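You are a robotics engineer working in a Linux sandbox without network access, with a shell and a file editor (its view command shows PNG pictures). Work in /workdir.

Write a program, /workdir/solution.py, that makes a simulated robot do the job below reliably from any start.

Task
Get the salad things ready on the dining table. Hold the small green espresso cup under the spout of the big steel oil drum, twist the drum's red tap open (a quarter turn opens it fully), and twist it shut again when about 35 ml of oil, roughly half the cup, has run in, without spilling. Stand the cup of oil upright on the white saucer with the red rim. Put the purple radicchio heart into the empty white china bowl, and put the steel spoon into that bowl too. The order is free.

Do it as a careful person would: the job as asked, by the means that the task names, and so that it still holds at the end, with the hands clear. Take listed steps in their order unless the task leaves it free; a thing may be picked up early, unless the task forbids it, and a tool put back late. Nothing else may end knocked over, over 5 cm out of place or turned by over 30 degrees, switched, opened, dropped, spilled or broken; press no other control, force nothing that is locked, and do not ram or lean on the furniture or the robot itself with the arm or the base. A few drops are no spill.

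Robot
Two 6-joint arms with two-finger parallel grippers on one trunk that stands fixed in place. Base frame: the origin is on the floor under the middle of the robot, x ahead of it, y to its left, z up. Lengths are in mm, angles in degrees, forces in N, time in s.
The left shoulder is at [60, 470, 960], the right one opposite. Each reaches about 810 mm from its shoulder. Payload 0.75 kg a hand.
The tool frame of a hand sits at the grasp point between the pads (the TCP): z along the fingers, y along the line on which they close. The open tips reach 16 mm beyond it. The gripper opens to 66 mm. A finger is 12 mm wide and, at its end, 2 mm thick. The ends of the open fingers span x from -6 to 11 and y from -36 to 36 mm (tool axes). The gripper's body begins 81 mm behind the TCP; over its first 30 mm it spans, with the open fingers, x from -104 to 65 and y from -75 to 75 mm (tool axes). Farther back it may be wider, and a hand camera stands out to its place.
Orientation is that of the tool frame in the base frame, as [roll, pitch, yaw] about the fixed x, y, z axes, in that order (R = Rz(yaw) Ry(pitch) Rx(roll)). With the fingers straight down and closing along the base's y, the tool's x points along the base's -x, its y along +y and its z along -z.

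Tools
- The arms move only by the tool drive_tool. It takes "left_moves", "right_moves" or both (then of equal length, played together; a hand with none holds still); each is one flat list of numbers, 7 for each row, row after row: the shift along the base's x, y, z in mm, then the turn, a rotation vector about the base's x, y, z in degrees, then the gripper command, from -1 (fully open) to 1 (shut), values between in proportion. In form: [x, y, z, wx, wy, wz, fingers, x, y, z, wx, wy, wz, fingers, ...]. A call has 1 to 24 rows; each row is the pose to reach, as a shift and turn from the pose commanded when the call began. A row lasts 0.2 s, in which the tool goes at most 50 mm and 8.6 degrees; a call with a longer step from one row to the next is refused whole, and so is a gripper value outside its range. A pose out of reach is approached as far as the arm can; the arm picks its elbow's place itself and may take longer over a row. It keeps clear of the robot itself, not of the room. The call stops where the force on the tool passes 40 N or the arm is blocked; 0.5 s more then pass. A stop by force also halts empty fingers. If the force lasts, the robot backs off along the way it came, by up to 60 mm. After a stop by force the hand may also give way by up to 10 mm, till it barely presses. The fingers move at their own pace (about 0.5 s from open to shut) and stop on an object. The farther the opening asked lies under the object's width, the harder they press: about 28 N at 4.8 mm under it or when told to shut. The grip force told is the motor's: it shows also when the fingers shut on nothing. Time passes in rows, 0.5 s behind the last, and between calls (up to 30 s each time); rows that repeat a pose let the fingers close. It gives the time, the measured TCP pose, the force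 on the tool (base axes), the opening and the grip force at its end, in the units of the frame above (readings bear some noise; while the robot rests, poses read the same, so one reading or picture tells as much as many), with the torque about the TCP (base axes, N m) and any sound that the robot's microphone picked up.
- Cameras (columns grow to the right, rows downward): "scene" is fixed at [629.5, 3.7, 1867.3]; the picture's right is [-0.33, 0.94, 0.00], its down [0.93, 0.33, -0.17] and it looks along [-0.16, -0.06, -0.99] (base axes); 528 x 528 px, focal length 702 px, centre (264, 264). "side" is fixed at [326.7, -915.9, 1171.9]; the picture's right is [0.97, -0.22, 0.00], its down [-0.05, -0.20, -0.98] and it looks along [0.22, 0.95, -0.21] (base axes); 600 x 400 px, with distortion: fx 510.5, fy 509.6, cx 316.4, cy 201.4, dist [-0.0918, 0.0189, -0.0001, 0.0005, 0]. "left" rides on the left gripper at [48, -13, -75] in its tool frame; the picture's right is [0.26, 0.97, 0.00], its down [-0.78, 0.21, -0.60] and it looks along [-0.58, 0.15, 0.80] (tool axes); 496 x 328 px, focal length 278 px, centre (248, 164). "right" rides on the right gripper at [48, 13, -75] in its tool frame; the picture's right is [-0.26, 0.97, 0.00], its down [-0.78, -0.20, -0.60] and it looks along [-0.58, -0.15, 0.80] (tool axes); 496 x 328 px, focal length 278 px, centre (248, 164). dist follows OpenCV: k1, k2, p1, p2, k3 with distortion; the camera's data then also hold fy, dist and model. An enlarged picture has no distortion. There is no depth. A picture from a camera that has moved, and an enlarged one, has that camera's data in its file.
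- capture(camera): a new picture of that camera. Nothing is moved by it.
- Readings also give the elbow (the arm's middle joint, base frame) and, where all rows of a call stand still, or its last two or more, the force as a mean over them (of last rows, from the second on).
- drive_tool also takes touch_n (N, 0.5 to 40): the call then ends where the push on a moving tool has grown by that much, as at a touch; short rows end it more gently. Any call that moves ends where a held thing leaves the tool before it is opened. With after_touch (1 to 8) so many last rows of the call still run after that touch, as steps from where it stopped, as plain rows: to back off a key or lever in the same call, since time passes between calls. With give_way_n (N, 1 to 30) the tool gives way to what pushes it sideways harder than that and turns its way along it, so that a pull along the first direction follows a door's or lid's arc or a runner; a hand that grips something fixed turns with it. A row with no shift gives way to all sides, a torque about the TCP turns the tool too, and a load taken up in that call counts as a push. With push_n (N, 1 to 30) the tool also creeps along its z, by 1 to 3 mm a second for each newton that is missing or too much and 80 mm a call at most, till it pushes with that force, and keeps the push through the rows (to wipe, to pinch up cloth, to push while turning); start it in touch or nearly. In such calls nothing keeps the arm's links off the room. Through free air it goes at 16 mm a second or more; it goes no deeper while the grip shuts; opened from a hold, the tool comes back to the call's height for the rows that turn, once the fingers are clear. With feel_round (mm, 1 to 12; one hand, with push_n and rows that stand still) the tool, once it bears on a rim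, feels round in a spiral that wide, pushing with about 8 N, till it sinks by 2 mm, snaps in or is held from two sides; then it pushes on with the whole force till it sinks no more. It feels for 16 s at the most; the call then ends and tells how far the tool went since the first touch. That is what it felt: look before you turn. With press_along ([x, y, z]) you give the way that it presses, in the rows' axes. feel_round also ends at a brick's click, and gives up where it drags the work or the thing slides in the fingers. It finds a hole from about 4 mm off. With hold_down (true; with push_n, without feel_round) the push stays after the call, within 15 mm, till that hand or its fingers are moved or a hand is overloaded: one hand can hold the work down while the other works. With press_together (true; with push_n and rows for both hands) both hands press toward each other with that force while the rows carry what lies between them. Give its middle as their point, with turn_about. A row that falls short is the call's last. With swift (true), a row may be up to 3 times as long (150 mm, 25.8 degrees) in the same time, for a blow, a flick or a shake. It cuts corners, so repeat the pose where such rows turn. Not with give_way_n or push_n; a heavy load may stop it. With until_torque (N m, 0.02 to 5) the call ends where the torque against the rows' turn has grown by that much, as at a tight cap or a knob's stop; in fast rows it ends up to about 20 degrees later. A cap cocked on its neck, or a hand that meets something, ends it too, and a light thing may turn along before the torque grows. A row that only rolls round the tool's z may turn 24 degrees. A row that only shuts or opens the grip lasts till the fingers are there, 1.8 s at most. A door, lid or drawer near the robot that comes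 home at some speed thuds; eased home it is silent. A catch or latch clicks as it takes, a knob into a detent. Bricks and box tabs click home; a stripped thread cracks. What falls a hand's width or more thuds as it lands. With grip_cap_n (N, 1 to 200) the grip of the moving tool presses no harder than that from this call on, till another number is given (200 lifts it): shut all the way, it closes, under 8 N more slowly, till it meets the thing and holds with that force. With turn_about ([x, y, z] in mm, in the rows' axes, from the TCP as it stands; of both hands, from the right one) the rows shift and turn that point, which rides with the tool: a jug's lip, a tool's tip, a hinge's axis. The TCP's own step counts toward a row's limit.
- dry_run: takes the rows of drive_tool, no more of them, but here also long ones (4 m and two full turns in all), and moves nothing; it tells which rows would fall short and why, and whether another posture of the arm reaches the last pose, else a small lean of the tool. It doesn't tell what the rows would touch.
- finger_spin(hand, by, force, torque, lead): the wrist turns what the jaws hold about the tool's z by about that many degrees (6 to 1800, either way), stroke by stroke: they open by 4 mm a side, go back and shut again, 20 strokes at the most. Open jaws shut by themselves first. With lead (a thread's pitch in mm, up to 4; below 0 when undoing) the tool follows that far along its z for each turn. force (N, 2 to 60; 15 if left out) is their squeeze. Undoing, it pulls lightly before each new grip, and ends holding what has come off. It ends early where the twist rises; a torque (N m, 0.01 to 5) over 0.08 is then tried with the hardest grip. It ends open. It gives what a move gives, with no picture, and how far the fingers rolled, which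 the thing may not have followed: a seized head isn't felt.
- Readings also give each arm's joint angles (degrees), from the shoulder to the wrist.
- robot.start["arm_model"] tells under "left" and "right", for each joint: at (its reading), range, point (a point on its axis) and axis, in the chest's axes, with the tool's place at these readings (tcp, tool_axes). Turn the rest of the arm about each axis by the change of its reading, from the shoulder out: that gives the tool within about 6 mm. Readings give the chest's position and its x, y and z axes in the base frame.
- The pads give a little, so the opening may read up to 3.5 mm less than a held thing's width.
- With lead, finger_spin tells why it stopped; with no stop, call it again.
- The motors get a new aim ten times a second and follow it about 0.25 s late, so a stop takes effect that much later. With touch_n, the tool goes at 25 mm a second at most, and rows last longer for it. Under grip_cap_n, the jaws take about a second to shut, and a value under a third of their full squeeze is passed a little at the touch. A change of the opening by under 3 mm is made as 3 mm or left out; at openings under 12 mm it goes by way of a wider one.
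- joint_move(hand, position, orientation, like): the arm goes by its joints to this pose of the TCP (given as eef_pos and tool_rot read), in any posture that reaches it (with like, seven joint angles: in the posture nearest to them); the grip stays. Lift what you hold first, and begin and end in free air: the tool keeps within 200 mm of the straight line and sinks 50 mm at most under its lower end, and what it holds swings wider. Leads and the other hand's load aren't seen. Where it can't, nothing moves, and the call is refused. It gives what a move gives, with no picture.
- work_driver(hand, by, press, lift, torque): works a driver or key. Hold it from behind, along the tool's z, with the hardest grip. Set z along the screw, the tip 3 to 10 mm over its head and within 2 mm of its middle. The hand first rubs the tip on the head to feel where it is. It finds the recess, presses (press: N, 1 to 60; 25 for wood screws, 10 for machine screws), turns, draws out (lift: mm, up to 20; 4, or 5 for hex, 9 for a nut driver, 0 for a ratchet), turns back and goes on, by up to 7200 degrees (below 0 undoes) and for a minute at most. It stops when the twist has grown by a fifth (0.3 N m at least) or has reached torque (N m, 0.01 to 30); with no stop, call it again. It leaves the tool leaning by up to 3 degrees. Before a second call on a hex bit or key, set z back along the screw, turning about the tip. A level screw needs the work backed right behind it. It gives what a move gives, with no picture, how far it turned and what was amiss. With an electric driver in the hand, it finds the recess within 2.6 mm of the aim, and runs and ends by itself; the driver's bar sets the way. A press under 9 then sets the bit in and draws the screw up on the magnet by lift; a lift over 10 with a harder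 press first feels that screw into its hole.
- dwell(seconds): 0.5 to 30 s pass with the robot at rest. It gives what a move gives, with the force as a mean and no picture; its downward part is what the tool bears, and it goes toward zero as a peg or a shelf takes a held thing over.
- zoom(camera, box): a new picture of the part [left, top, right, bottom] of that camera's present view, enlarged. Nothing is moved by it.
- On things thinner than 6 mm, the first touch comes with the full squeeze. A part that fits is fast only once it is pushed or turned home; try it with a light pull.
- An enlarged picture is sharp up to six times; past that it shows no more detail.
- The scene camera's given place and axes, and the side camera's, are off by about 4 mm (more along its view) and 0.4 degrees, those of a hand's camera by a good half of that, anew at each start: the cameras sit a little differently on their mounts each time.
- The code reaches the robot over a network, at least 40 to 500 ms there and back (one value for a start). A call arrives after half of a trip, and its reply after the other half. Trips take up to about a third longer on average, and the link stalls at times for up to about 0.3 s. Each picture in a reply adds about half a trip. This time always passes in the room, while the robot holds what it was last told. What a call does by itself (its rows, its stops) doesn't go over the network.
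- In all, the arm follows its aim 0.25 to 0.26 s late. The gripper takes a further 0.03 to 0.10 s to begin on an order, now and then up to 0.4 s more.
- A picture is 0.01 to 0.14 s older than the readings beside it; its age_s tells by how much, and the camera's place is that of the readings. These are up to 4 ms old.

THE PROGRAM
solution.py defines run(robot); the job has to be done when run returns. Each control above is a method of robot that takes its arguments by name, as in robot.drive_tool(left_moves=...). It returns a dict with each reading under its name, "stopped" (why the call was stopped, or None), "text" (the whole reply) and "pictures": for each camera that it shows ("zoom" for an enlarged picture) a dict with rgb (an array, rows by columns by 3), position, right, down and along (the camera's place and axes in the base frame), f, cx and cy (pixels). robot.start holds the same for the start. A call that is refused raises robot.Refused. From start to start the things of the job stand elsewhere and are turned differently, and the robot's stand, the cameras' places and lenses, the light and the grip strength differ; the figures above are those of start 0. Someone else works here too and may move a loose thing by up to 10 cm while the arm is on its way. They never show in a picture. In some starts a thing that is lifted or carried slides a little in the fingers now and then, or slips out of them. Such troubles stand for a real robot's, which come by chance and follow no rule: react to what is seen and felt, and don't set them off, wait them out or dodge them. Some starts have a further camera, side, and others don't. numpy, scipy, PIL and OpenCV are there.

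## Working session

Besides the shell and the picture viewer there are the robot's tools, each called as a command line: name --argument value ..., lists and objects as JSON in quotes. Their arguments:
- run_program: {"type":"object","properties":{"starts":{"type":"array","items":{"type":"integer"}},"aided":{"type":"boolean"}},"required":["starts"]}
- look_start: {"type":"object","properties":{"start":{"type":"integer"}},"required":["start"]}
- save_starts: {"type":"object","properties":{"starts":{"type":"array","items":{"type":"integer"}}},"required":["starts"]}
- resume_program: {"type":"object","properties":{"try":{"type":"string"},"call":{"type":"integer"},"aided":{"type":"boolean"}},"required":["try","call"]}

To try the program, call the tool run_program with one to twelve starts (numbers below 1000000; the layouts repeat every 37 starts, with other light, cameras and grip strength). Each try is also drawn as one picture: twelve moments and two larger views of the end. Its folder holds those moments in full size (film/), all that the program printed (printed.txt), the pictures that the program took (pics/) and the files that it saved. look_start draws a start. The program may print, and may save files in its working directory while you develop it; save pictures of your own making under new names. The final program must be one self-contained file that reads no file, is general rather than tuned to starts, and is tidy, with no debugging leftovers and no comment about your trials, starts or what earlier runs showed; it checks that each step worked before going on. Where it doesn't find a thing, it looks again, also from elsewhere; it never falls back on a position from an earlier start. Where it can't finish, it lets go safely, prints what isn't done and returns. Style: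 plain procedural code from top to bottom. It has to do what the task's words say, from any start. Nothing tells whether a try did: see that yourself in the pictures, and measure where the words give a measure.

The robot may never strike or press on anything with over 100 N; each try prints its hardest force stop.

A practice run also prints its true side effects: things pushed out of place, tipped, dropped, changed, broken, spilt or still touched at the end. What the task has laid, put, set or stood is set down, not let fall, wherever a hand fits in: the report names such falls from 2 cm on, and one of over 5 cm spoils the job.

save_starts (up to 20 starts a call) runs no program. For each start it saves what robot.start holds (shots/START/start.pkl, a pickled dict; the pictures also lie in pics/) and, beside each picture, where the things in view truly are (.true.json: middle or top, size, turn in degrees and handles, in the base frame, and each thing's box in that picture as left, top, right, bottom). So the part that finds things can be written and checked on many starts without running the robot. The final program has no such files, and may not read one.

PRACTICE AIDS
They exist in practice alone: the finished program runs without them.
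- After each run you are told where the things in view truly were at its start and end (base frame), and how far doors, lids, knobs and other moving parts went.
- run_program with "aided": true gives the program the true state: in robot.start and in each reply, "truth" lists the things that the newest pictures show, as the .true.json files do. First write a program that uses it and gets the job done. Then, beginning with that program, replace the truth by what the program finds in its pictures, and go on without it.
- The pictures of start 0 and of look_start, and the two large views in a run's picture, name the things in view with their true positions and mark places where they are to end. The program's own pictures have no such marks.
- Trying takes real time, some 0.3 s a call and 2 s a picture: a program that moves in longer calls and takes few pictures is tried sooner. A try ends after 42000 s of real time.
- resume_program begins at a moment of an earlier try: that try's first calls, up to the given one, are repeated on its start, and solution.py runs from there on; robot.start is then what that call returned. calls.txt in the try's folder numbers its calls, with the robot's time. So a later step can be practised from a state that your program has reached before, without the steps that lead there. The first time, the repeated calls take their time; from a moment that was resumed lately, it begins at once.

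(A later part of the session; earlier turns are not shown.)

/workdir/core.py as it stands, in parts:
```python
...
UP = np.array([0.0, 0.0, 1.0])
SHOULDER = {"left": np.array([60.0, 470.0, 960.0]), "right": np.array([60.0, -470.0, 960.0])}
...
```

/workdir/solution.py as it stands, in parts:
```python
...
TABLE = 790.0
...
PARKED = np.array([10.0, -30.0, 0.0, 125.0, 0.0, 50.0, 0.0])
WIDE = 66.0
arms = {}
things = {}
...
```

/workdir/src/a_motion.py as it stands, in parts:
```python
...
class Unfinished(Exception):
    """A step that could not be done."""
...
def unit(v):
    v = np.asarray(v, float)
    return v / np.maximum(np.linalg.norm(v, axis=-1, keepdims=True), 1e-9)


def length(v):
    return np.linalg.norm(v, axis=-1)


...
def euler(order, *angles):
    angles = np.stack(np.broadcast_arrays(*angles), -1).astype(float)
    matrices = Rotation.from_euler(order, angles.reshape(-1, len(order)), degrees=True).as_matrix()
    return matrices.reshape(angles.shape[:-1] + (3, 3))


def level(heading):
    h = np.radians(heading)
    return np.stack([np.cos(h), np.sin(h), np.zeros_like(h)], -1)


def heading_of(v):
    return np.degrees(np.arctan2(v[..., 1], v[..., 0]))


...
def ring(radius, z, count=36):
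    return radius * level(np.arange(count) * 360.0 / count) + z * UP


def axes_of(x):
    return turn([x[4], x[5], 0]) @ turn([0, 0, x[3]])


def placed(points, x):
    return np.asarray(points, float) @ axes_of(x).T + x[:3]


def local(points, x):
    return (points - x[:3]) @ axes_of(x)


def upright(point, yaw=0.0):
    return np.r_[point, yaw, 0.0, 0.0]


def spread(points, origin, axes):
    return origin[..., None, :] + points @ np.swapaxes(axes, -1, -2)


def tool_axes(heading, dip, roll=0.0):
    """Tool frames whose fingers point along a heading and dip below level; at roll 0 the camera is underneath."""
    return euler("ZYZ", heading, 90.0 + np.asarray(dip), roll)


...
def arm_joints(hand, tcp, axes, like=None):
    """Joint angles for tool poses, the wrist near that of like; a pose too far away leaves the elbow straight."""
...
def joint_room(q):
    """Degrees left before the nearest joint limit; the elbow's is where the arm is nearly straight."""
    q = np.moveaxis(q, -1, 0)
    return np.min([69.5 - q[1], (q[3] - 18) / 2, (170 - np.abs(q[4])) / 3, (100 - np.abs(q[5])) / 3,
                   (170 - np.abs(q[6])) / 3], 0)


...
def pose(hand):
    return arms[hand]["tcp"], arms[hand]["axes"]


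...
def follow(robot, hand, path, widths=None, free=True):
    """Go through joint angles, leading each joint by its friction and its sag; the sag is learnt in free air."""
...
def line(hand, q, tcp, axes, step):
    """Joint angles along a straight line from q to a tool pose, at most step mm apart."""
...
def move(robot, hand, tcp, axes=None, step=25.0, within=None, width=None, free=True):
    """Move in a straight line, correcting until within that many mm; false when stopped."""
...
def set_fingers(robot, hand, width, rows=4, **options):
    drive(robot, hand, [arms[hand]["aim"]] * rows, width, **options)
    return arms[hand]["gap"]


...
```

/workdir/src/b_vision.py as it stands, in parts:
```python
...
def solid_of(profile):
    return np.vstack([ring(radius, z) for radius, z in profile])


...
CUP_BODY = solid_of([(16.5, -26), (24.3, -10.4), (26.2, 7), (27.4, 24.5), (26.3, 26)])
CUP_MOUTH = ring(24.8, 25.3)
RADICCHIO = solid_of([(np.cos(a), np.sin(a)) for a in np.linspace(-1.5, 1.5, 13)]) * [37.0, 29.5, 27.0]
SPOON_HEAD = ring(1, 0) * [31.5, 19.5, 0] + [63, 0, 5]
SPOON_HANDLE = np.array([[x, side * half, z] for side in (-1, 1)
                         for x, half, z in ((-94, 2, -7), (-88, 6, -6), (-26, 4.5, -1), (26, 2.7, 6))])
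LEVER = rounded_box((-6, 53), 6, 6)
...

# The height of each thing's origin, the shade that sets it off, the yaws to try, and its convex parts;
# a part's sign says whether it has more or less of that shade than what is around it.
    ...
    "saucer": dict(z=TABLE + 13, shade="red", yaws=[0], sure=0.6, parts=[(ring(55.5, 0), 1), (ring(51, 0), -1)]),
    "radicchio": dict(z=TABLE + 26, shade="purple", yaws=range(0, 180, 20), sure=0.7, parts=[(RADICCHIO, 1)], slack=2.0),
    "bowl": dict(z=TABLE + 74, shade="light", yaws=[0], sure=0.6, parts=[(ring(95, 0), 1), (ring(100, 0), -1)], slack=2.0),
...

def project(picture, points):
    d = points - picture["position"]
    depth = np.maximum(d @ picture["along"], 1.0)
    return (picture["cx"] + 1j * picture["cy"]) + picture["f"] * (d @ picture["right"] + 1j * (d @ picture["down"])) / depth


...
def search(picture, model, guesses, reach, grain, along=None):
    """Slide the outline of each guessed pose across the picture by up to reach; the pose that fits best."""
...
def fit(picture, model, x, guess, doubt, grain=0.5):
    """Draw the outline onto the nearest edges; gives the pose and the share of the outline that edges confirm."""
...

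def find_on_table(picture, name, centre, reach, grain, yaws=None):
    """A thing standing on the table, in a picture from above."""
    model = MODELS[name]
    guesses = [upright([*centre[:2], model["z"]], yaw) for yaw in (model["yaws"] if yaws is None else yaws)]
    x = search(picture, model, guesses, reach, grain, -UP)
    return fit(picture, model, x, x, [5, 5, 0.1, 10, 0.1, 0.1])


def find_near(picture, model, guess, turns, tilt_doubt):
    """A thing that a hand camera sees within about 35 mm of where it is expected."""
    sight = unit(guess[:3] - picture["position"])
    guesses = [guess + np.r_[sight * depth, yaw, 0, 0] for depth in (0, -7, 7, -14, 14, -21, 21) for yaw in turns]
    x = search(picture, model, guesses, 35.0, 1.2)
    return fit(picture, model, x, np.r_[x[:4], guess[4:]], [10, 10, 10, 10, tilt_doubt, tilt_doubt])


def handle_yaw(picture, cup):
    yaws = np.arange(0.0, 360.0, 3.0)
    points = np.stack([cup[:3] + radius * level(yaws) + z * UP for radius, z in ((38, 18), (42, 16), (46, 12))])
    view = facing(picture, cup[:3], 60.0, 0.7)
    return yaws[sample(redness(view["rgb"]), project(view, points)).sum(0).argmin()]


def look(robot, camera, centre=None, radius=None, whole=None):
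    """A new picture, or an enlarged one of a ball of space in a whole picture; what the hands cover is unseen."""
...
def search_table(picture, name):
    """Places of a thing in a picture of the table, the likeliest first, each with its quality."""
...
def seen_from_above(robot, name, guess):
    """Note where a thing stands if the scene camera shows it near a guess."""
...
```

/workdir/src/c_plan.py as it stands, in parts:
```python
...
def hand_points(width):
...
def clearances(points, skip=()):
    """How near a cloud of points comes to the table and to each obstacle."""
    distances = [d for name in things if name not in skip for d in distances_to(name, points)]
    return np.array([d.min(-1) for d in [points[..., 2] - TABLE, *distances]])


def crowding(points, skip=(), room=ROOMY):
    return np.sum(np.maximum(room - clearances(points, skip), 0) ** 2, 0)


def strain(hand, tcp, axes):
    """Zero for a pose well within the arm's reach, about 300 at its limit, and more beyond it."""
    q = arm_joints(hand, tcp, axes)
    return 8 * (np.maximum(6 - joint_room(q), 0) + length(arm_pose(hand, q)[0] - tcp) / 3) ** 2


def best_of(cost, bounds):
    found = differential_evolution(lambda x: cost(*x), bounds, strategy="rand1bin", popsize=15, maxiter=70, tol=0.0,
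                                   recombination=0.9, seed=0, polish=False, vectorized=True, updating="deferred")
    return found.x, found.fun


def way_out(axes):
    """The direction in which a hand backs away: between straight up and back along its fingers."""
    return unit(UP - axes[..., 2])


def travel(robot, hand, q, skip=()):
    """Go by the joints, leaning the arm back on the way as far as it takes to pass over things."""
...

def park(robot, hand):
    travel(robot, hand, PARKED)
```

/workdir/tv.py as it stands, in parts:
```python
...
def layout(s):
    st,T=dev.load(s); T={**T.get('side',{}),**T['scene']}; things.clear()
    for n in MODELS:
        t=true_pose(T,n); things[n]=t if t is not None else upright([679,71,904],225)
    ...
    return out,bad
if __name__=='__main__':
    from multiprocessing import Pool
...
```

```bash
cd /workdir && python - <<'E'
s=open('src/b_vision.py').read()
a=s.index("# The height of each thing's origin"); b=s.index("def project(")
s=s[:a]+'''# For each thing: the height of its origin, the shade that sets it off, the yaws to try, the share of its outline
# that must be seen, how far its yaw and tilt may be fitted, and its convex parts. A part's sign says whether it has
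# more or less of that shade than what is around it.
MODELS = {
    "lever": dict(z=TABLE + 114, shade="red", yaws=range(140, 310, 6), sure=0.8, loose=(10, 1), parts=[(LEVER, 1)]),
    "bowl": dict(z=TABLE + 74, shade="light", yaws=[0], sure=0.6, loose=(0.1, 3), slack=2.0,
                 parts=[(ring(95, 0), 1), (ring(100, 0), -1)]),
    "saucer": dict(z=TABLE + 13, shade="red", yaws=[0], sure=0.6, loose=(0.1, 3),
                   parts=[(ring(55.5, 0), 1), (ring(51, 0), -1)]),
    "radicchio": dict(z=TABLE + 26, shade="purple", yaws=range(0, 180, 20), sure=0.7, loose=(1, 0.1), slack=2.0,
                      parts=[(RADICCHIO, 1)]),
    "cup": dict(z=TABLE + 26, shade="green", yaws=[0], sure=0.6, loose=(0.1, 4), parts=[(CUP_BODY, 1), (CUP_MOUTH, -1)]),
    "spoon": dict(z=TABLE + 9, shade="any", yaws=range(0, 360, 3), sure=0.72, loose=(10, 2),
                  parts=[(SPOON_HEAD, 1), (SPOON_HANDLE, 1)]),
}


'''+s[b:]
a=s.index("def find_near("); b=s.index("def handle_yaw(")
s=s[:a]+'''def find_near(picture, name, guess, reach=35.0, turns=None):
    """A thing that a hand camera sees near where it is expected."""
    model = MODELS[name]
    yaw, tilt = model["loose"]
    turns = turns or range(-3 * int(yaw / 3), int(yaw) + 1, 3)
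    sight = unit(guess[:3] - picture["position"])
    guesses = [guess + np.r_[sight * reach * depth / 5, by, 0, 0] for depth in (0, -1, 1, -2, 2, -3, 3) for by in turns]
    x = search(picture, model, guesses, reach, 1.2)
    return fit(picture, model, x, np.r_[x[:4], guess[4:]], [10, 10, 10, yaw, tilt, tilt])


'''+s[b:]
s=s.replace('''RADICCHIO = solid_of([(np.cos(a), np.sin(a)) for a in np.linspace(-1.5, 1.5, 13)]) * [37.0, 29.5, 27.0]''','''RADICCHIO_RADII = np.array([37.0, 29.5, 27.0])
RADICCHIO = solid_of([(np.cos(a), np.sin(a)) for a in np.linspace(-1.5, 1.5, 13)]) * RADICCHIO_RADII''')
s=s.replace('''def find_on_table(picture, name, centre, reach, grain, yaws=None):''','''def find_on_table(picture, name, centre, reach, grain):''').replace('''for yaw in (model["yaws"] if yaws is None else yaws)]''','''for yaw in model["yaws"]]''')
open('src/b_vision.py','w').write(s)
s=open('src/c_plan.py').read()
s=s.replace('''def park(robot, hand):
    travel(robot, hand, PARKED)
''','''def park(robot, hand):
    if np.abs(arms[hand]["joints"] - PARKED).max() > 6:
        travel(robot, hand, PARKED)
''')
open('src/c_plan.py','w').write(s)
E
cat > src/d_handle.py <<'E'


# Handling

NOTHING = np.zeros((0, 3))
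LOOKOUTS = (("right", 45.0), ("right", 22.0), ("left", -48.0))


def holding(hand):
    return len(arms[hand]["load"]) > 0


def find(robot, name):
    """Look for a thing where it last was, then all over the table: from above, and failing that from the hands."""
    last = things.pop(name, None)
    if last is not None and seen_from_above(robot, name, last):
        return
    free = [hand for hand in arms if not holding(hand)]
    for hand in free:
        park(robot, hand)
    if any(seen_from_above(robot, name, x) for x, _ in search_table(look(robot, "scene"), name)):
        return
    for hand, heading in [lookout for lookout in LOOKOUTS if lookout[0] in free]:
        travel(robot, hand, arm_joints(hand, SHOULDER[hand] + 430 * level(heading) + 50 * UP, tool_axes(heading, 90.0)))
        picture = look(robot, hand)
        x, quality = next(search_table(picture, name))
        park(robot, hand)
        if seen_from_above(robot, name, x):
            return
        if quality > MODELS[name]["sure"]:
            things[name] = upright(x[:3], handle_yaw(picture, x) if name == "cup" else x[3])
            return
    raise Unfinished(f"the {name} was not found")


def carried(tcp, axes, before, after):
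    """A tool pose moved along with a thing."""
    return placed(local(tcp, before), after), axes_of(after) @ axes_of(before).T @ axes


def back_away(robot, hand, by):
    tcp, axes = pose(hand)
    return move(robot, hand, tcp + by * way_out(axes), free=False)


def close_in(robot, hand, name, tcp, axes, width, views):
    """Look at a thing from each view, its place in the tool frame; gives the planned grasp as the arm must read it."""
    seen = things[name]
    travel(robot, hand, arm_joints(hand, tcp - axes @ views[0] + 45 * way_out(axes), axes))
    for view, reach in zip(views, (35.0, 15.0)):
        goal, goal_axes = carried(tcp, axes, things[name], seen)
        if not move(robot, hand, goal - goal_axes @ view, goal_axes, width=width):
            return None
        seen, quality = find_near(look(robot, hand), name, seen, reach)
        if quality < 0.55:
            return None
    return carried(tcp, axes, things[name], seen)


def touch_down(robot, hand, depth):
    """Sink by up to depth until the hand, or what it holds, bears on something; then ease off."""
    tcp, axes = pose(hand)
    for sunk in np.arange(8.0, depth + 8.0, 6.0):
        moved = follow(robot, hand, line(hand, arms[hand]["joints"], tcp - sunk * UP, axes, 3.0), free=False)
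        if not moved or arms[hand]["tcp"][2] > tcp[2] - sunk + 5.5:
            follow(robot, hand, [arms[hand]["joints"]] * 2, free=False)
            return True
    return False


def grip(robot, hand, name, tcp, axes, force, gaps):
    """Shut the fingers on a thing; true if the opening is that of the thing, which then counts as the hand's load."""
    if not gaps[0] < set_fingers(robot, hand, 0.0, 8, grip_cap_n=force) < gaps[1]:
        return False
    shape = SPOON if name == "spoon" else MODELS[name]["parts"][0][0][::5]
    arms[hand].update(load=(placed(shape, things.pop(name)) - tcp) @ axes, held_gap=arms[hand]["gap"])
    return True


def still_held(hand):
    return arms[hand]["gap"] > 0.55 * arms[hand]["held_gap"]


def let_go(robot, hand, width=WIDE, by=70.0):
    set_fingers(robot, hand, width)
    arms[hand]["load"] = NOTHING
    back_away(robot, hand, by)


# The radicchio and the spoon

SPOON = np.vstack([SPOON_HEAD[::4] + [0, 0, 3], [[63, 0, -4]], np.linspace([26, 0, 6], [-94, 0, -7], 13)])
SPOON_OPENING = 34.0


def radicchio_grasp():
    radicchio = things["radicchio"]

    def grasp(heading, dip, roll, short, high):
        axes = tool_axes(heading, dip, roll)
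        return radicchio[:3] - short[..., None] * axes[..., 2] + high[..., None] * UP, axes

    def cost(heading, dip, roll, short, high):
        tcp, axes = grasp(heading, dip, roll, short, high)
        width = 2 * length(axes[..., 1] @ axes_of(radicchio) * RADICCHIO_RADII)
        crowd = sum(crowding(spread(hand_points(WIDE), tcp - back * axes[..., 2], axes), ["radicchio"]) for back in (0, 50))
        return (crowd + strain("right", tcp, axes) + 25 * np.maximum(width - 59.5, 0) ** 2 + 2 * short ** 2
                + 4 * high ** 2 + 0.02 * (roll ** 2 + (dip - 60) ** 2))

    bearing = heading_of(radicchio[:3] - SHOULDER["right"])
    x, _ = best_of(cost, [(bearing - 60, bearing + 60), (22, 80), (-40, 40), (-3, 14), (0, 6)])
    return grasp(*x[:, None].T.squeeze(0)[:, None].reshape(5, 1)[:, 0, None].T.reshape(5, 1).squeeze(1)[..., None].reshape(5)[:, None].squeeze(1))
E
python - <<'E'
s=open('/workdir/src/d_handle.py').read()
s=s[:s.index("    return grasp(*x[:, None]")]+'''    return grasp(*x)


def pick_radicchio(robot):
    """Take hold of the radicchio; gives how far the arm's readings lie from the truth there, or None."""
    tcp, axes = radicchio_grasp()
    goal = close_in(robot, "right", "radicchio", tcp, axes, WIDE, [(-8, 0, 58), (-3, 0, 26)])
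    if goal and move(robot, "right", *goal, step=8.0, free=False) and grip(robot, "right", "radicchio", tcp, axes, 6.0, (40, 64.5)):
        return goal[0] - tcp
    return None


def spoon_grasp():
    spoon = things["spoon"]

    def grasp(along, lean, sideways, flip):
        axes = euler("ZXYZ", spoon[3], sideways, 180 + lean, 180.0 * (flip > 0))
        return placed([0, 0, 4], spoon) + along[..., None] * level(spoon[3]) - 5 * axes[..., 2], axes

    def cost(along, lean, sideways, flip):
        tcp, axes = grasp(along, lean, sideways, flip)
        return (crowding(spread(hand_points(SPOON_OPENING), tcp, axes), ["spoon"]) + strain("right", tcp, axes)
                + strain("right", tcp - axes @ SPOON_VIEW, axes) + (along + 4) ** 2 + 0.1 * lean ** 2 + 0.5 * sideways ** 2
                + 0.003 * np.abs(arm_joints("right", tcp, axes)[..., 6]) ** 2)

    return grasp(*best_of(cost, [(-30, 10), (-40, 40), (-28, 28), (-1, 1)])[0])


def pick_spoon(robot):
    """Take hold of the spoon; gives how far the arm's readings lie from the truth there, or None."""
    tcp, axes = spoon_grasp()
    goal = close_in(robot, "right", "spoon", tcp, axes, WIDE, [SPOON_VIEW])
    if goal is None:
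        return None
    move(robot, "right", goal[0] + 35 * UP, goal[1], width=SPOON_OPENING)
    move(robot, "right", goal[0] + 8 * UP, goal[1], step=10.0, free=False)
    if touch_down(robot, "right", 30.0) and grip(robot, "right", "spoon", tcp - 2 * UP, axes, 20.0, (2.0, 16.0)):
        return pose("right")[0] - tcp + 2 * UP
    return None


def place_in_bowl(name, width):
    """The pose that holds the load lowest in the bowl, its heavy end first, with the hand clear of everything."""
    load, bowl = arms["right"]["load"], things["bowl"]
    nose = load[:10].mean(0) if name == "spoon" else load.mean(0)

    def release(heading, dip, roll, x, y, z):
        axes = tool_axes(heading, dip, roll)
        return bowl[:3] + np.stack([x, y, z], -1) - axes @ nose, axes

    def cost(heading, dip, roll, x, y, z):
        tcp, axes = release(heading, dip, roll, x, y, z)
        held = spread(load, tcp, axes)
        return (crowding(spread(hand_points(width), tcp, axes)) + strain("right", tcp, axes) + 20 * crowding(held, room=2.0)
                + 10 * crowding(held + 25 * way_out(axes)[:, None], room=5.0) + 0.02 * (x ** 2 + y ** 2) + 0.002 * roll ** 2
                + 8 * (z + held[..., 2].mean(-1)))

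    bearing = heading_of(bowl[:3] - SHOULDER["right"])
    return release(*best_of(cost, [(bearing - 50, bearing + 50), (15, 90), (-170, 170), (-55, 55), (-55, 55), (-65, 15)])[0])


def lower_into_bowl(robot, name, error, width):
    """Carry the load over the bowl, make sure that the bowl is still there, and set the load down in it."""
    if not back_away(robot, "right", 60.0):
        return
    for _ in range(3):
        bowl = things["bowl"]
        tcp, axes = place_in_bowl(name, width)
        if not (still_held("right") and travel(robot, "right", arm_joints("right", tcp + error + 85 * way_out(axes), axes))):
            return
        find(robot, "bowl")
        if length(things["bowl"][:3] - bowl[:3]) < 8:
            move(robot, "right", tcp + error, axes, step=12.0, free=False)
            return
    raise Unfinished("the bowl did not stay in one place")


def lies_in_bowl(robot, name):
    find(robot, "bowl")
    bowl, model = things["bowl"], MODELS[name]
    picture = look(robot, "scene", bowl[:3], 170.0)
    slopes, sunk = ((10, 22, 34), 24) if name == "spoon" else ((0,), 40)
    guesses = [np.r_[bowl[:3] - sunk * UP, yaw, slope * level(yaw + 90)[:2]] for yaw in model["yaws"] for slope in slopes]
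    x = search(picture, model, guesses, 70.0, 1.2, -UP)
    x, quality = fit(picture, model, x, x, [5, 5, 0.1, 10, 5, 5])
    if quality < 0.6 or length(placed(model["parts"][0][0].mean(0), x)[:2] - bowl[:2]) > 70:
        return False
    things[name] = x
    return True


def put_in_bowl(robot, name):
    pick, width = (pick_spoon, SPOON_OPENING) if name == "spoon" else (pick_radicchio, WIDE)
    for _ in range(5):
        find(robot, name)
        error = pick(robot)
        if error is not None:
            lower_into_bowl(robot, name, error, width)
        let_go(robot, "right", width, 85.0)
        park(robot, "right")
        if error is not None and lies_in_bowl(robot, name):
            return
    raise Unfinished(f"the {name} could not be held")
'''
s=s.replace("SPOON_OPENING = 34.0\n","SPOON_OPENING = 34.0\nSPOON_VIEW = np.array([-65.0, 0.0, 85.0])\n")
open('/workdir/src/d_handle.py','w').write(s)
E
cat > tp.py <<'E'
exec(open('tv.py').read().split("def one")[0])
def ang(axes):
    a=Rotation.from_matrix(axes).as_euler('ZYZ',degrees=True); return a-[0,90,0]
def rep(tag,tcp,axes,w,skip=()):
    cl=clearances(spread(hand_points(w),tcp,axes),skip); q=arm_joints('right',tcp,axes)
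    return f'{tag} tcp {tcp} hdr {ang(axes)} cl {cl[1:].min():.0f} q {q.round()} room {joint_room(q):.0f}'
def one(s):
    layout(s); arms['right']={}; o=[]
    tcp,axes=radicchio_grasp(); o.append(rep(f'{s:2d} rad',tcp,axes,66,['radicchio']))
    arms['right']['load']=(placed(RADICCHIO[::5],things.pop('radicchio'))-tcp)@axes
    tcp,axes=place_in_bowl('radicchio',66); H=spread(arms['right']['load'],tcp,axes)
    o.append(rep('   put',tcp,axes,66)+f' at {H.mean(0)-[*things["bowl"][:2],823]} gap {clearances(H).min():.0f}')
    things['radicchio']=upright([*things['bowl'][:2],823],45)
    tcp,axes=spoon_grasp(); o.append(rep('   spo',tcp,axes,34,['spoon']))
    arms['right']['load']=(placed(SPOON,things.pop('spoon'))-tcp)@axes
    tcp,axes=place_in_bowl('spoon',34); H=spread(arms['right']['load'],tcp,axes)-[*things["bowl"][:2],797]
    o.append(rep('   put',tcp,axes,34)+f' head {H[:9].mean(0).round()} end {H[-1].round()} gap {clearances(H+[*things["bowl"][:2],797]).min():.0f}')
    return '\n'.join(o)
if __name__=='__main__':
    from multiprocessing import Pool
    t0=time.time()
    for o in Pool(2).map(one,[int(a) for a in sys.argv[1:]]): print(o)
    print(time.time()-t0)
E
python tp.py 0 1 3 6 7 10 12 14 19 26
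```

```text
multiprocessing.pool.RemoteTraceback: 
"""
Traceback (most recent call last):
  File "<string>", line 81, in <lambda>
  File "<string>", line 133, in cost
  File "<string>", line 129, in grasp
  File "<string>", line 54, in euler
  File "scipy/spatial/transform/_rotation.pyx", line 1413, in scipy.spatial.transform._rotation.Rotation.from_euler
ValueError: Expected axis specification to be a non-empty string of upto 3 characters, got ZXYZ

The above exception was the direct cause of the following exception:

Traceback (most recent call last):
  File "/workdir/tp.py", line 14, in one
    tcp,axes=spoon_grasp(); o.append(rep('   spo',tcp,axes,34,['spoon']))
             ~~~~~~~~~~~^^
  File "<string>", line 138, in spoon_grasp
  File "<string>", line 81, in best_of
RuntimeError: The map-like callable must be of the form f(func, iterable), returning a sequence of numbers the same length as 'iterable'
"""

The above exception was the direct cause of the following exception:

Traceback (most recent call last):
  File "/workdir/tp.py", line 22, in <module>
    for o in Pool(2).map(one,[int(a) for a in sys.argv[1:]]): print(o)
             ~~~~~~~~~~~^^^^^^^^^^^^^^^^^^^^^^^^^^^^^^^^^^^^
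RuntimeError: The map-like callable must be of the form f(func, iterable), returning a sequence of numbers the same length as 'iterable'
```

```bash
cd /workdir && sed -i 's/axes = euler("ZXYZ", spoon\[3\], sideways, 180 + lean, 180.0 \* (flip > 0))/axes = euler("ZXY", spoon[3] + 180.0 * (flip > 0), sideways, 180 + lean)/' src/d_handle.py && sed -i 's/^    return grasp(\*x)$/    return grasp(*x[:, ...])/' src/d_handle.py && sed -i 's/return grasp(\*x\[:, ...\])/return grasp(*x)/' src/d_handle.py && python tp.py 0 1 3 6 7 10 12 14 19 26 2>&1 | tail -42
```

```text
 0 rad tcp [655.4 -36.1 819.9] hdr [23.4 32.8 -1.8] cl 12 q [ 40.  64.   0.  48. -49.  18.  55.] room 6
   put tcp [ 688.8 -225.2  838.2] hdr [19.  65.9  0.8] cl 9 q [22. 63.  0. 32. -1. 61.  4.] room 7 at [-11.   -6.   10.3] gap 7
   spo tcp [ 546.1 -145.9  807.8] hdr [31.  73.5 -0. ] cl 16 q [34. 46.  0. 70. -1. 48.  4.] room 17
   put tcp [ 712.7 -191.4  877.9] hdr [20.8 45.4 -2.8] cl 14 q [24. 54.  0. 49. -4. 32.  3.] room 16 head [-38.   5.  50.] end [ 96.  63. 111.] gap 2
 1 rad tcp [655.4 -36.1 820. ] hdr [23.4 32.3 -5.4] cl 13 q [ 40.  64.   0.  48. -51.  18.  54.] room 6
   put tcp [ 686.7 -221.5  839.4] hdr [16.3 66.3  2.9] cl 10 q [22. 63.  0. 30. -3. 63. 10.] room 6 at [-13.2  -2.2  11.5] gap 8
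   spo tcp [513.7 -77.5 808. ] hdr [ 42.5  88.  -65.5] cl 52 q [ 41.  63.   0.  33.   0.  82. -67.] room 6
   put tcp [ 682.2 -183.3  884.6] hdr [ 45.5  47.  -11.4] cl 21 q [ 20.  50.   0.  54.  28.  39. -53.] room 18 head [-42.  -8.  43.] end [ 23. 103. 135.] gap 1
 3 rad tcp [670.5 -69.6 818.8] hdr [22.9 35.7  0. ] cl 19 q [ 36.  62.   0.  50. -37.  18.  44.] room 7
   put tcp [ 752.8 -219.   862.6] hdr [21.7 44.2  4.1] cl 11 q [19. 64.  0. 33.  3. 37.  1.] room 5 at [-17.2   0.5  36.4] gap 26
   spo tcp [552.9 -51.9 807.8] hdr [50.  74.2 -0. ] cl 48 q [ 39.  64.   0.  34.   3.  67. -11.] room 6
   put tcp [ 758.2 -239.2  887.9] hdr [   6.4   38.6 -140.4] cl 16 q [  21.   59.    0.   41.  -23.   32. -111.] room 10 head [-34.  20.  39.] end [ 29. -72. 150.] gap 1
 6 rad tcp [612.2 -60.  821.8] hdr [28.1 60.7 -4.7] cl 16 q [38. 63.  0. 35. -6. 52.  8.] room 6
   put tcp [ 685.3 -221.8  835.9] hdr [20.9 67.1  1.7] cl 8 q [22. 64.  0. 30. -0. 63.  3.] room 6 at [-13.4  -2.2   6.7] gap 6
   spo tcp [461.5 -74.  808. ] hdr [157.4  90.  127.4] cl 44 q [45. 53.  0. 53.  0. 74. 15.] room 9
   put tcp [ 690.5 -255.5  872.7] hdr [ -10.1   49.5 -137.5] cl 12 q [ 25.  50.   0.  56. -33.  44. -84.] room 19 head [-38.  15.  43.] end [  40. -107.  107.] gap 3
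 7 rad tcp [653.6 -37.1 823.2] hdr [25.8 41.3 -0.1] cl 10 q [ 39.  65.   0.  39. -20.  29.  26.] room 4
   put tcp [ 690.7 -224.   841.1] hdr [24.7 65.8  1.5] cl 12 q [21. 64.  0. 29.  2. 63. -3.] room 5 at [-8.  -4.3  9.4] gap 7
   spo tcp [495.3 -82.6 808. ] hdr [-129.9   90.  -152.9] cl 48 q [42. 59.  0. 42. -0. 79. 19.] room 7
   put tcp [ 686.1 -181.1  882.7] hdr [ 22.   50.8 148.8] cl 20 q [ 25.  51.   0.  52.  -3.  38. 154.] room 5 head [-41. -11.  49.] end [ 33. 107. 122.] gap 2
10 rad tcp [647.7  27.5 827.9] hdr [ 36.   25.1 -36.8] cl 12 q [ 42.  71.   0.  36. -32.   9.  -3.] room -2
   put tcp [ 690.7 -159.6  854.8] hdr [31.1 56.8 -3. ] cl 13 q [ 25.  63.   0.  30.   4.  53. -10.] room 6 at [-6.4 -6.2 15.5] gap 12
   spo tcp [483.5  -2.6 807.9] hdr [53.  79.1  0. ] cl 39 q [47. 64.  0. 33.  1. 72. -6.] room 6
   put tcp [ 662.3 -150.6  880.2] hdr [ 64.8  50.3 124.9] cl 14 q [20. 58.  0. 38. 32. 57. 69.] room 10 head [  3. -45.  48.] end [-88.  64. 117.] gap 3
12 rad tcp [655.5 -36.1 819.8] hdr [23.7 32.4 -5.2] cl 12 q [ 40.  64.   0.  48. -51.  18.  53.] room 6
   put tcp [ 687.5 -223.7  837.1] hdr [17.9 66.7 -1.3] cl 9 q [22. 64.  0. 29. -2. 63.  3.] room 5 at [-12.5  -4.6   9.4] gap 6
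   spo tcp [ 485.6 -139.1  808. ] hdr [-138.4   90.   -88.4] cl 45 q [38. 47.  0. 65. -0. 68. 88.] room 11
   put tcp [ 707.4 -192.7  885.8] hdr [ 8.4 44.7 -6. ] cl 21 q [ 27.  53.   0.  50. -23.  36.  26.] room 16 head [-37.  13.  41.] end [ 80.  46. 141.] gap 2
14 rad tcp [606.8  22.4 820.7] hdr [36.1 40.1  0. ] cl 16 q [ 44.  65.   0.  42. -14.  24.  18.] room 5
   put tcp [ 721.6 -192.7  854.3] hdr [22.2 52.1 -2.4] cl 10 q [23. 64.  0. 31. -1. 47. -2.] room 6 at [-11.9  -8.1  26. ] gap 25
   spo tcp [520.6 -63.9 807.9] hdr [-10.1  80.5  13.1] cl 62 q [44. 64.  0. 32. -8. 78. 68.] room 5
   put tcp [ 721.3 -217.3  885.7] hdr [  -0.3   45.5 -133.1] cl 17 q [ 26.  57.   0.  42. -27.  43. -93.] room 12 head [-38.  16.  48.] end [ 31. -99. 131.] gap 3
19 rad tcp [655.  -36.5 821.1] hdr [26.  37.9 -2.6] cl 10 q [ 39.  64.   0.  44. -27.  23.  30.] room 5
   put tcp [ 687.3 -222.   841.6] hdr [12.  65.8 -4.8] cl 10 q [23. 63.  0. 30. -5. 63.  7.] room 6 at [-12.1  -2.9  12.4] gap 10
   spo tcp [523.1 -91.3 808. ] hdr [56.  87.3 90. ] cl 36 q [39. 62.  0. 36.  1. 79. 73.] room 7
   put tcp [ 692.6 -263.5  875.6] hdr [-10.1  53.   36.9] cl 14 q [ 24.  51.   0.  52. -27.  48.  84.] room 17 head [-42.   3.  46.] end [  49. -110.  109.] gap 2
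26 rad tcp [669.3 -65.9 825.8] hdr [ 53.4  37.6 -39.9] cl 12 q [ 28.  65.   0.  41.  41.  31. -93.] room 4
   put tcp [ 755.2 -232.9  861.2] hdr [14.6 45.3 -4.5] cl 10 q [20. 64.  0. 32. -6. 39.  4.] room 5 at [-11.3 -10.3  28.1] gap 24
   spo tcp [564.7 -23.  807.5] hdr [54.  64.7 -0. ] cl 33 q [ 40.  64.   0.  36.   7.  56. -17.] room 6
   put tcp [ 750.4 -236.7  890.4] hdr [   5.9   40.7 -116.3] cl 17 q [ 22.  58.   0.  41. -22.  35. -88.] room 12 head [-22.  39.  52.] end [ -6. -93. 137.] gap 3
24.995856046676636
```

```bash
cd /workdir && cat > tp2.py <<'E'
exec(open('tp.py').read().split("def one")[0])
def one(a):
    global best_of
    s,strat,pop,it,rolls=a
    def best_of(cost,bounds):
        global FUN
        if len(bounds)==6 and rolls: bounds[2]=rolls
        f=differential_evolution(lambda x: cost(*x), bounds, strategy=strat, popsize=pop, maxiter=it, tol=0.0, recombination=0.9, seed=0, polish=False, vectorized=True, updating="deferred"); FUN=f.fun
        return f.x,f.fun
    layout(s); arms['right']={}; things.pop('spoon')
    tcp,axes=radicchio_grasp(); f0=FUN
    arms['right']['load']=(placed(RADICCHIO[::5],things.pop('radicchio'))-tcp)@axes
    t0=time.time(); tcp,axes=place_in_bowl('radicchio',66); H=spread(arms['right']['load'],tcp,axes)
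    return f'{a} {f0:.0f} {FUN-6000:.0f} {time.time()-t0:.1f}s '+rep('put',tcp,axes,66)+f' at {H.mean(0)-[*things["bowl"][:2],823]} gap {clearances(H).min():.0f}'
from multiprocessing import Pool
for o in Pool(2).map(one,[(s,*c) for s in (0,3) for c in (('rand1bin',15,70,None),('best1bin',15,70,None),('randtobest1bin',15,70,None),('currenttobest1bin',15,70,None),('randtobest1bin',25,100,None),('best1bin',15,70,(100,175)),('best1bin',15,70,(-175,-100)),('best1bin',15,70,(30,100)))]): print(o)
E
python tp2.py
```

```text
Traceback (most recent call last):
  File "/workdir/tp2.py", line 1, in <module>
    exec(open('tp.py').read().split("def one")[0])
    ~~~~^^^^^^^^^^^^^^^^^^^^^^^^^^^^^^^^^^^^^^^^^^
  File "<string>", line 1
    exec(open('tv.py').read().split("
                                    ^
SyntaxError: unterminated string literal (detected at line 1)
```

```bash
cd /workdir && sed -i '1s/.*/exec(open("tp.py").read().split("def one(s)")[0])/' tp2.py && python tp2.py
```

```text
(0, 'rand1bin', 15, 70, None) 214 533 1.0s put tcp [ 689.9 -223.5  841.4] hdr [19.7 66.  -1.3] cl 12 q [22. 64.  0. 29. -1. 63.  1.] room 5 at [-10.   -4.3  13.5] gap 10
(0, 'best1bin', 15, 70, None) 214 512 1.0s put tcp [ 687.6 -223.8  837.9] hdr [21.3 66.8  0. ] cl 11 q [21. 64.  0. 29. -0. 64.  0.] room 5 at [-12.4  -4.6  10. ] gap 6
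(0, 'randtobest1bin', 15, 70, None) 214 512 1.0s put tcp [ 687.6 -224.   837.9] hdr [21.7 66.8 -0. ] cl 10 q [21. 64.  0. 29.  0. 64. -0.] room 5 at [-12.3  -4.8  10. ] gap 6
(0, 'currenttobest1bin', 15, 70, None) 214 513 1.0s put tcp [ 687.5 -223.7  837.9] hdr [20.6 66.8  0. ] cl 10 q [22. 64.  0. 29. -0. 64.  1.] room 5 at [-12.5  -4.5  10. ] gap 6
(0, 'randtobest1bin', 25, 100, None) 214 512 2.2s put tcp [ 687.6 -223.8  837.9] hdr [21.4 66.8 -0. ] cl 11 q [21. 64.  0. 29. -0. 64.  0.] room 5 at [-12.4  -4.6  10. ] gap 6
(0, 'best1bin', 15, 70, (100, 175)) 214 546 0.9s put tcp [ 709.3 -224.5  836.4] hdr [ 27.6  59.9 164.2] cl 12 q [ 20.  64.   0.  31.   5.  55. 154.] room 5 at [12.5 -3.4 10.4] gap 2
(0, 'best1bin', 15, 70, (-175, -100)) 214 591 1.0s put tcp [ 694.6 -209.7  837. ] hdr [  50.6   58.3 -164.9] cl 11 q [ 18.  65.   0.  30.  20.  59. 156.] room 5 at [-2.5 11.9 11.1] gap 2
(0, 'best1bin', 15, 70, (30, 100)) 214 594 1.0s put tcp [ 680.5 -203.8  832.6] hdr [36.  65.5 30. ] cl 5 q [21. 64.  0. 31.  7. 62. 14.] room 6 at [-19.8  16.3   4.8] gap 2
(3, 'rand1bin', 15, 70, None) 78 937 1.1s put tcp [ 754.8 -223.8  859.7] hdr [21.2 43.3  0.2] cl 8 q [19. 63.  0. 35.  3. 35. -3.] room 6 at [-15.2  -4.4  33.6] gap 26
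(3, 'best1bin', 15, 70, None) 78 917 1.1s put tcp [ 756.6 -224.1  862.3] hdr [19.5 43.5  0. ] cl 12 q [19. 64.  0. 33.  0. 36. -0.] room 5 at [-13.5  -4.8  36.3] gap 29
(3, 'randtobest1bin', 15, 70, None) 78 917 0.9s put tcp [ 756.6 -224.2  862.2] hdr [19.5 43.5 -0. ] cl 11 q [19. 64.  0. 33.  0. 36. -0.] room 5 at [-13.4  -4.8  36.2] gap 29
(3, 'currenttobest1bin', 15, 70, None) 78 917 0.9s put tcp [ 756.7 -224.1  862. ] hdr [19.2 43.5 -0. ] cl 11 q [20. 64.  0. 33. -0. 36.  1.] room 5 at [-13.4  -4.8  36. ] gap 29
(3, 'randtobest1bin', 25, 100, None) 78 917 2.4s put tcp [ 756.5 -224.1  862.3] hdr [19.4 43.5 -0. ] cl 11 q [19. 64.  0. 33. -0. 36.  0.] room 5 at [-13.5  -4.8  36.2] gap 29
(3, 'best1bin', 15, 70, (100, 175)) 78 1079 0.9s put tcp [ 752.8 -233.   866.3] hdr [  3.   43.6 175. ] cl 12 q [  23.   64.    0.   32.  -22.   41. -155.] room 5 at [-15.1 -13.7  42.4] gap 31
(3, 'best1bin', 15, 70, (-175, -100)) 78 1086 0.9s put tcp [ 751.5 -209.3  865.9] hdr [  11.2   42.8 -175. ] cl 11 q [  23.   65.    0.   31.  -14.   38. -156.] room 5 at [-16.4  10.2  42.1] gap 32
(3, 'best1bin', 15, 70, (30, 100)) 78 1140 0.9s put tcp [ 742.4 -183.8  871.7] hdr [36.1 41.2 30. ] cl 10 q [19. 65.  0. 32. 21. 38.  2.] room 5 at [-28.   36.6  45.8] gap 7
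```

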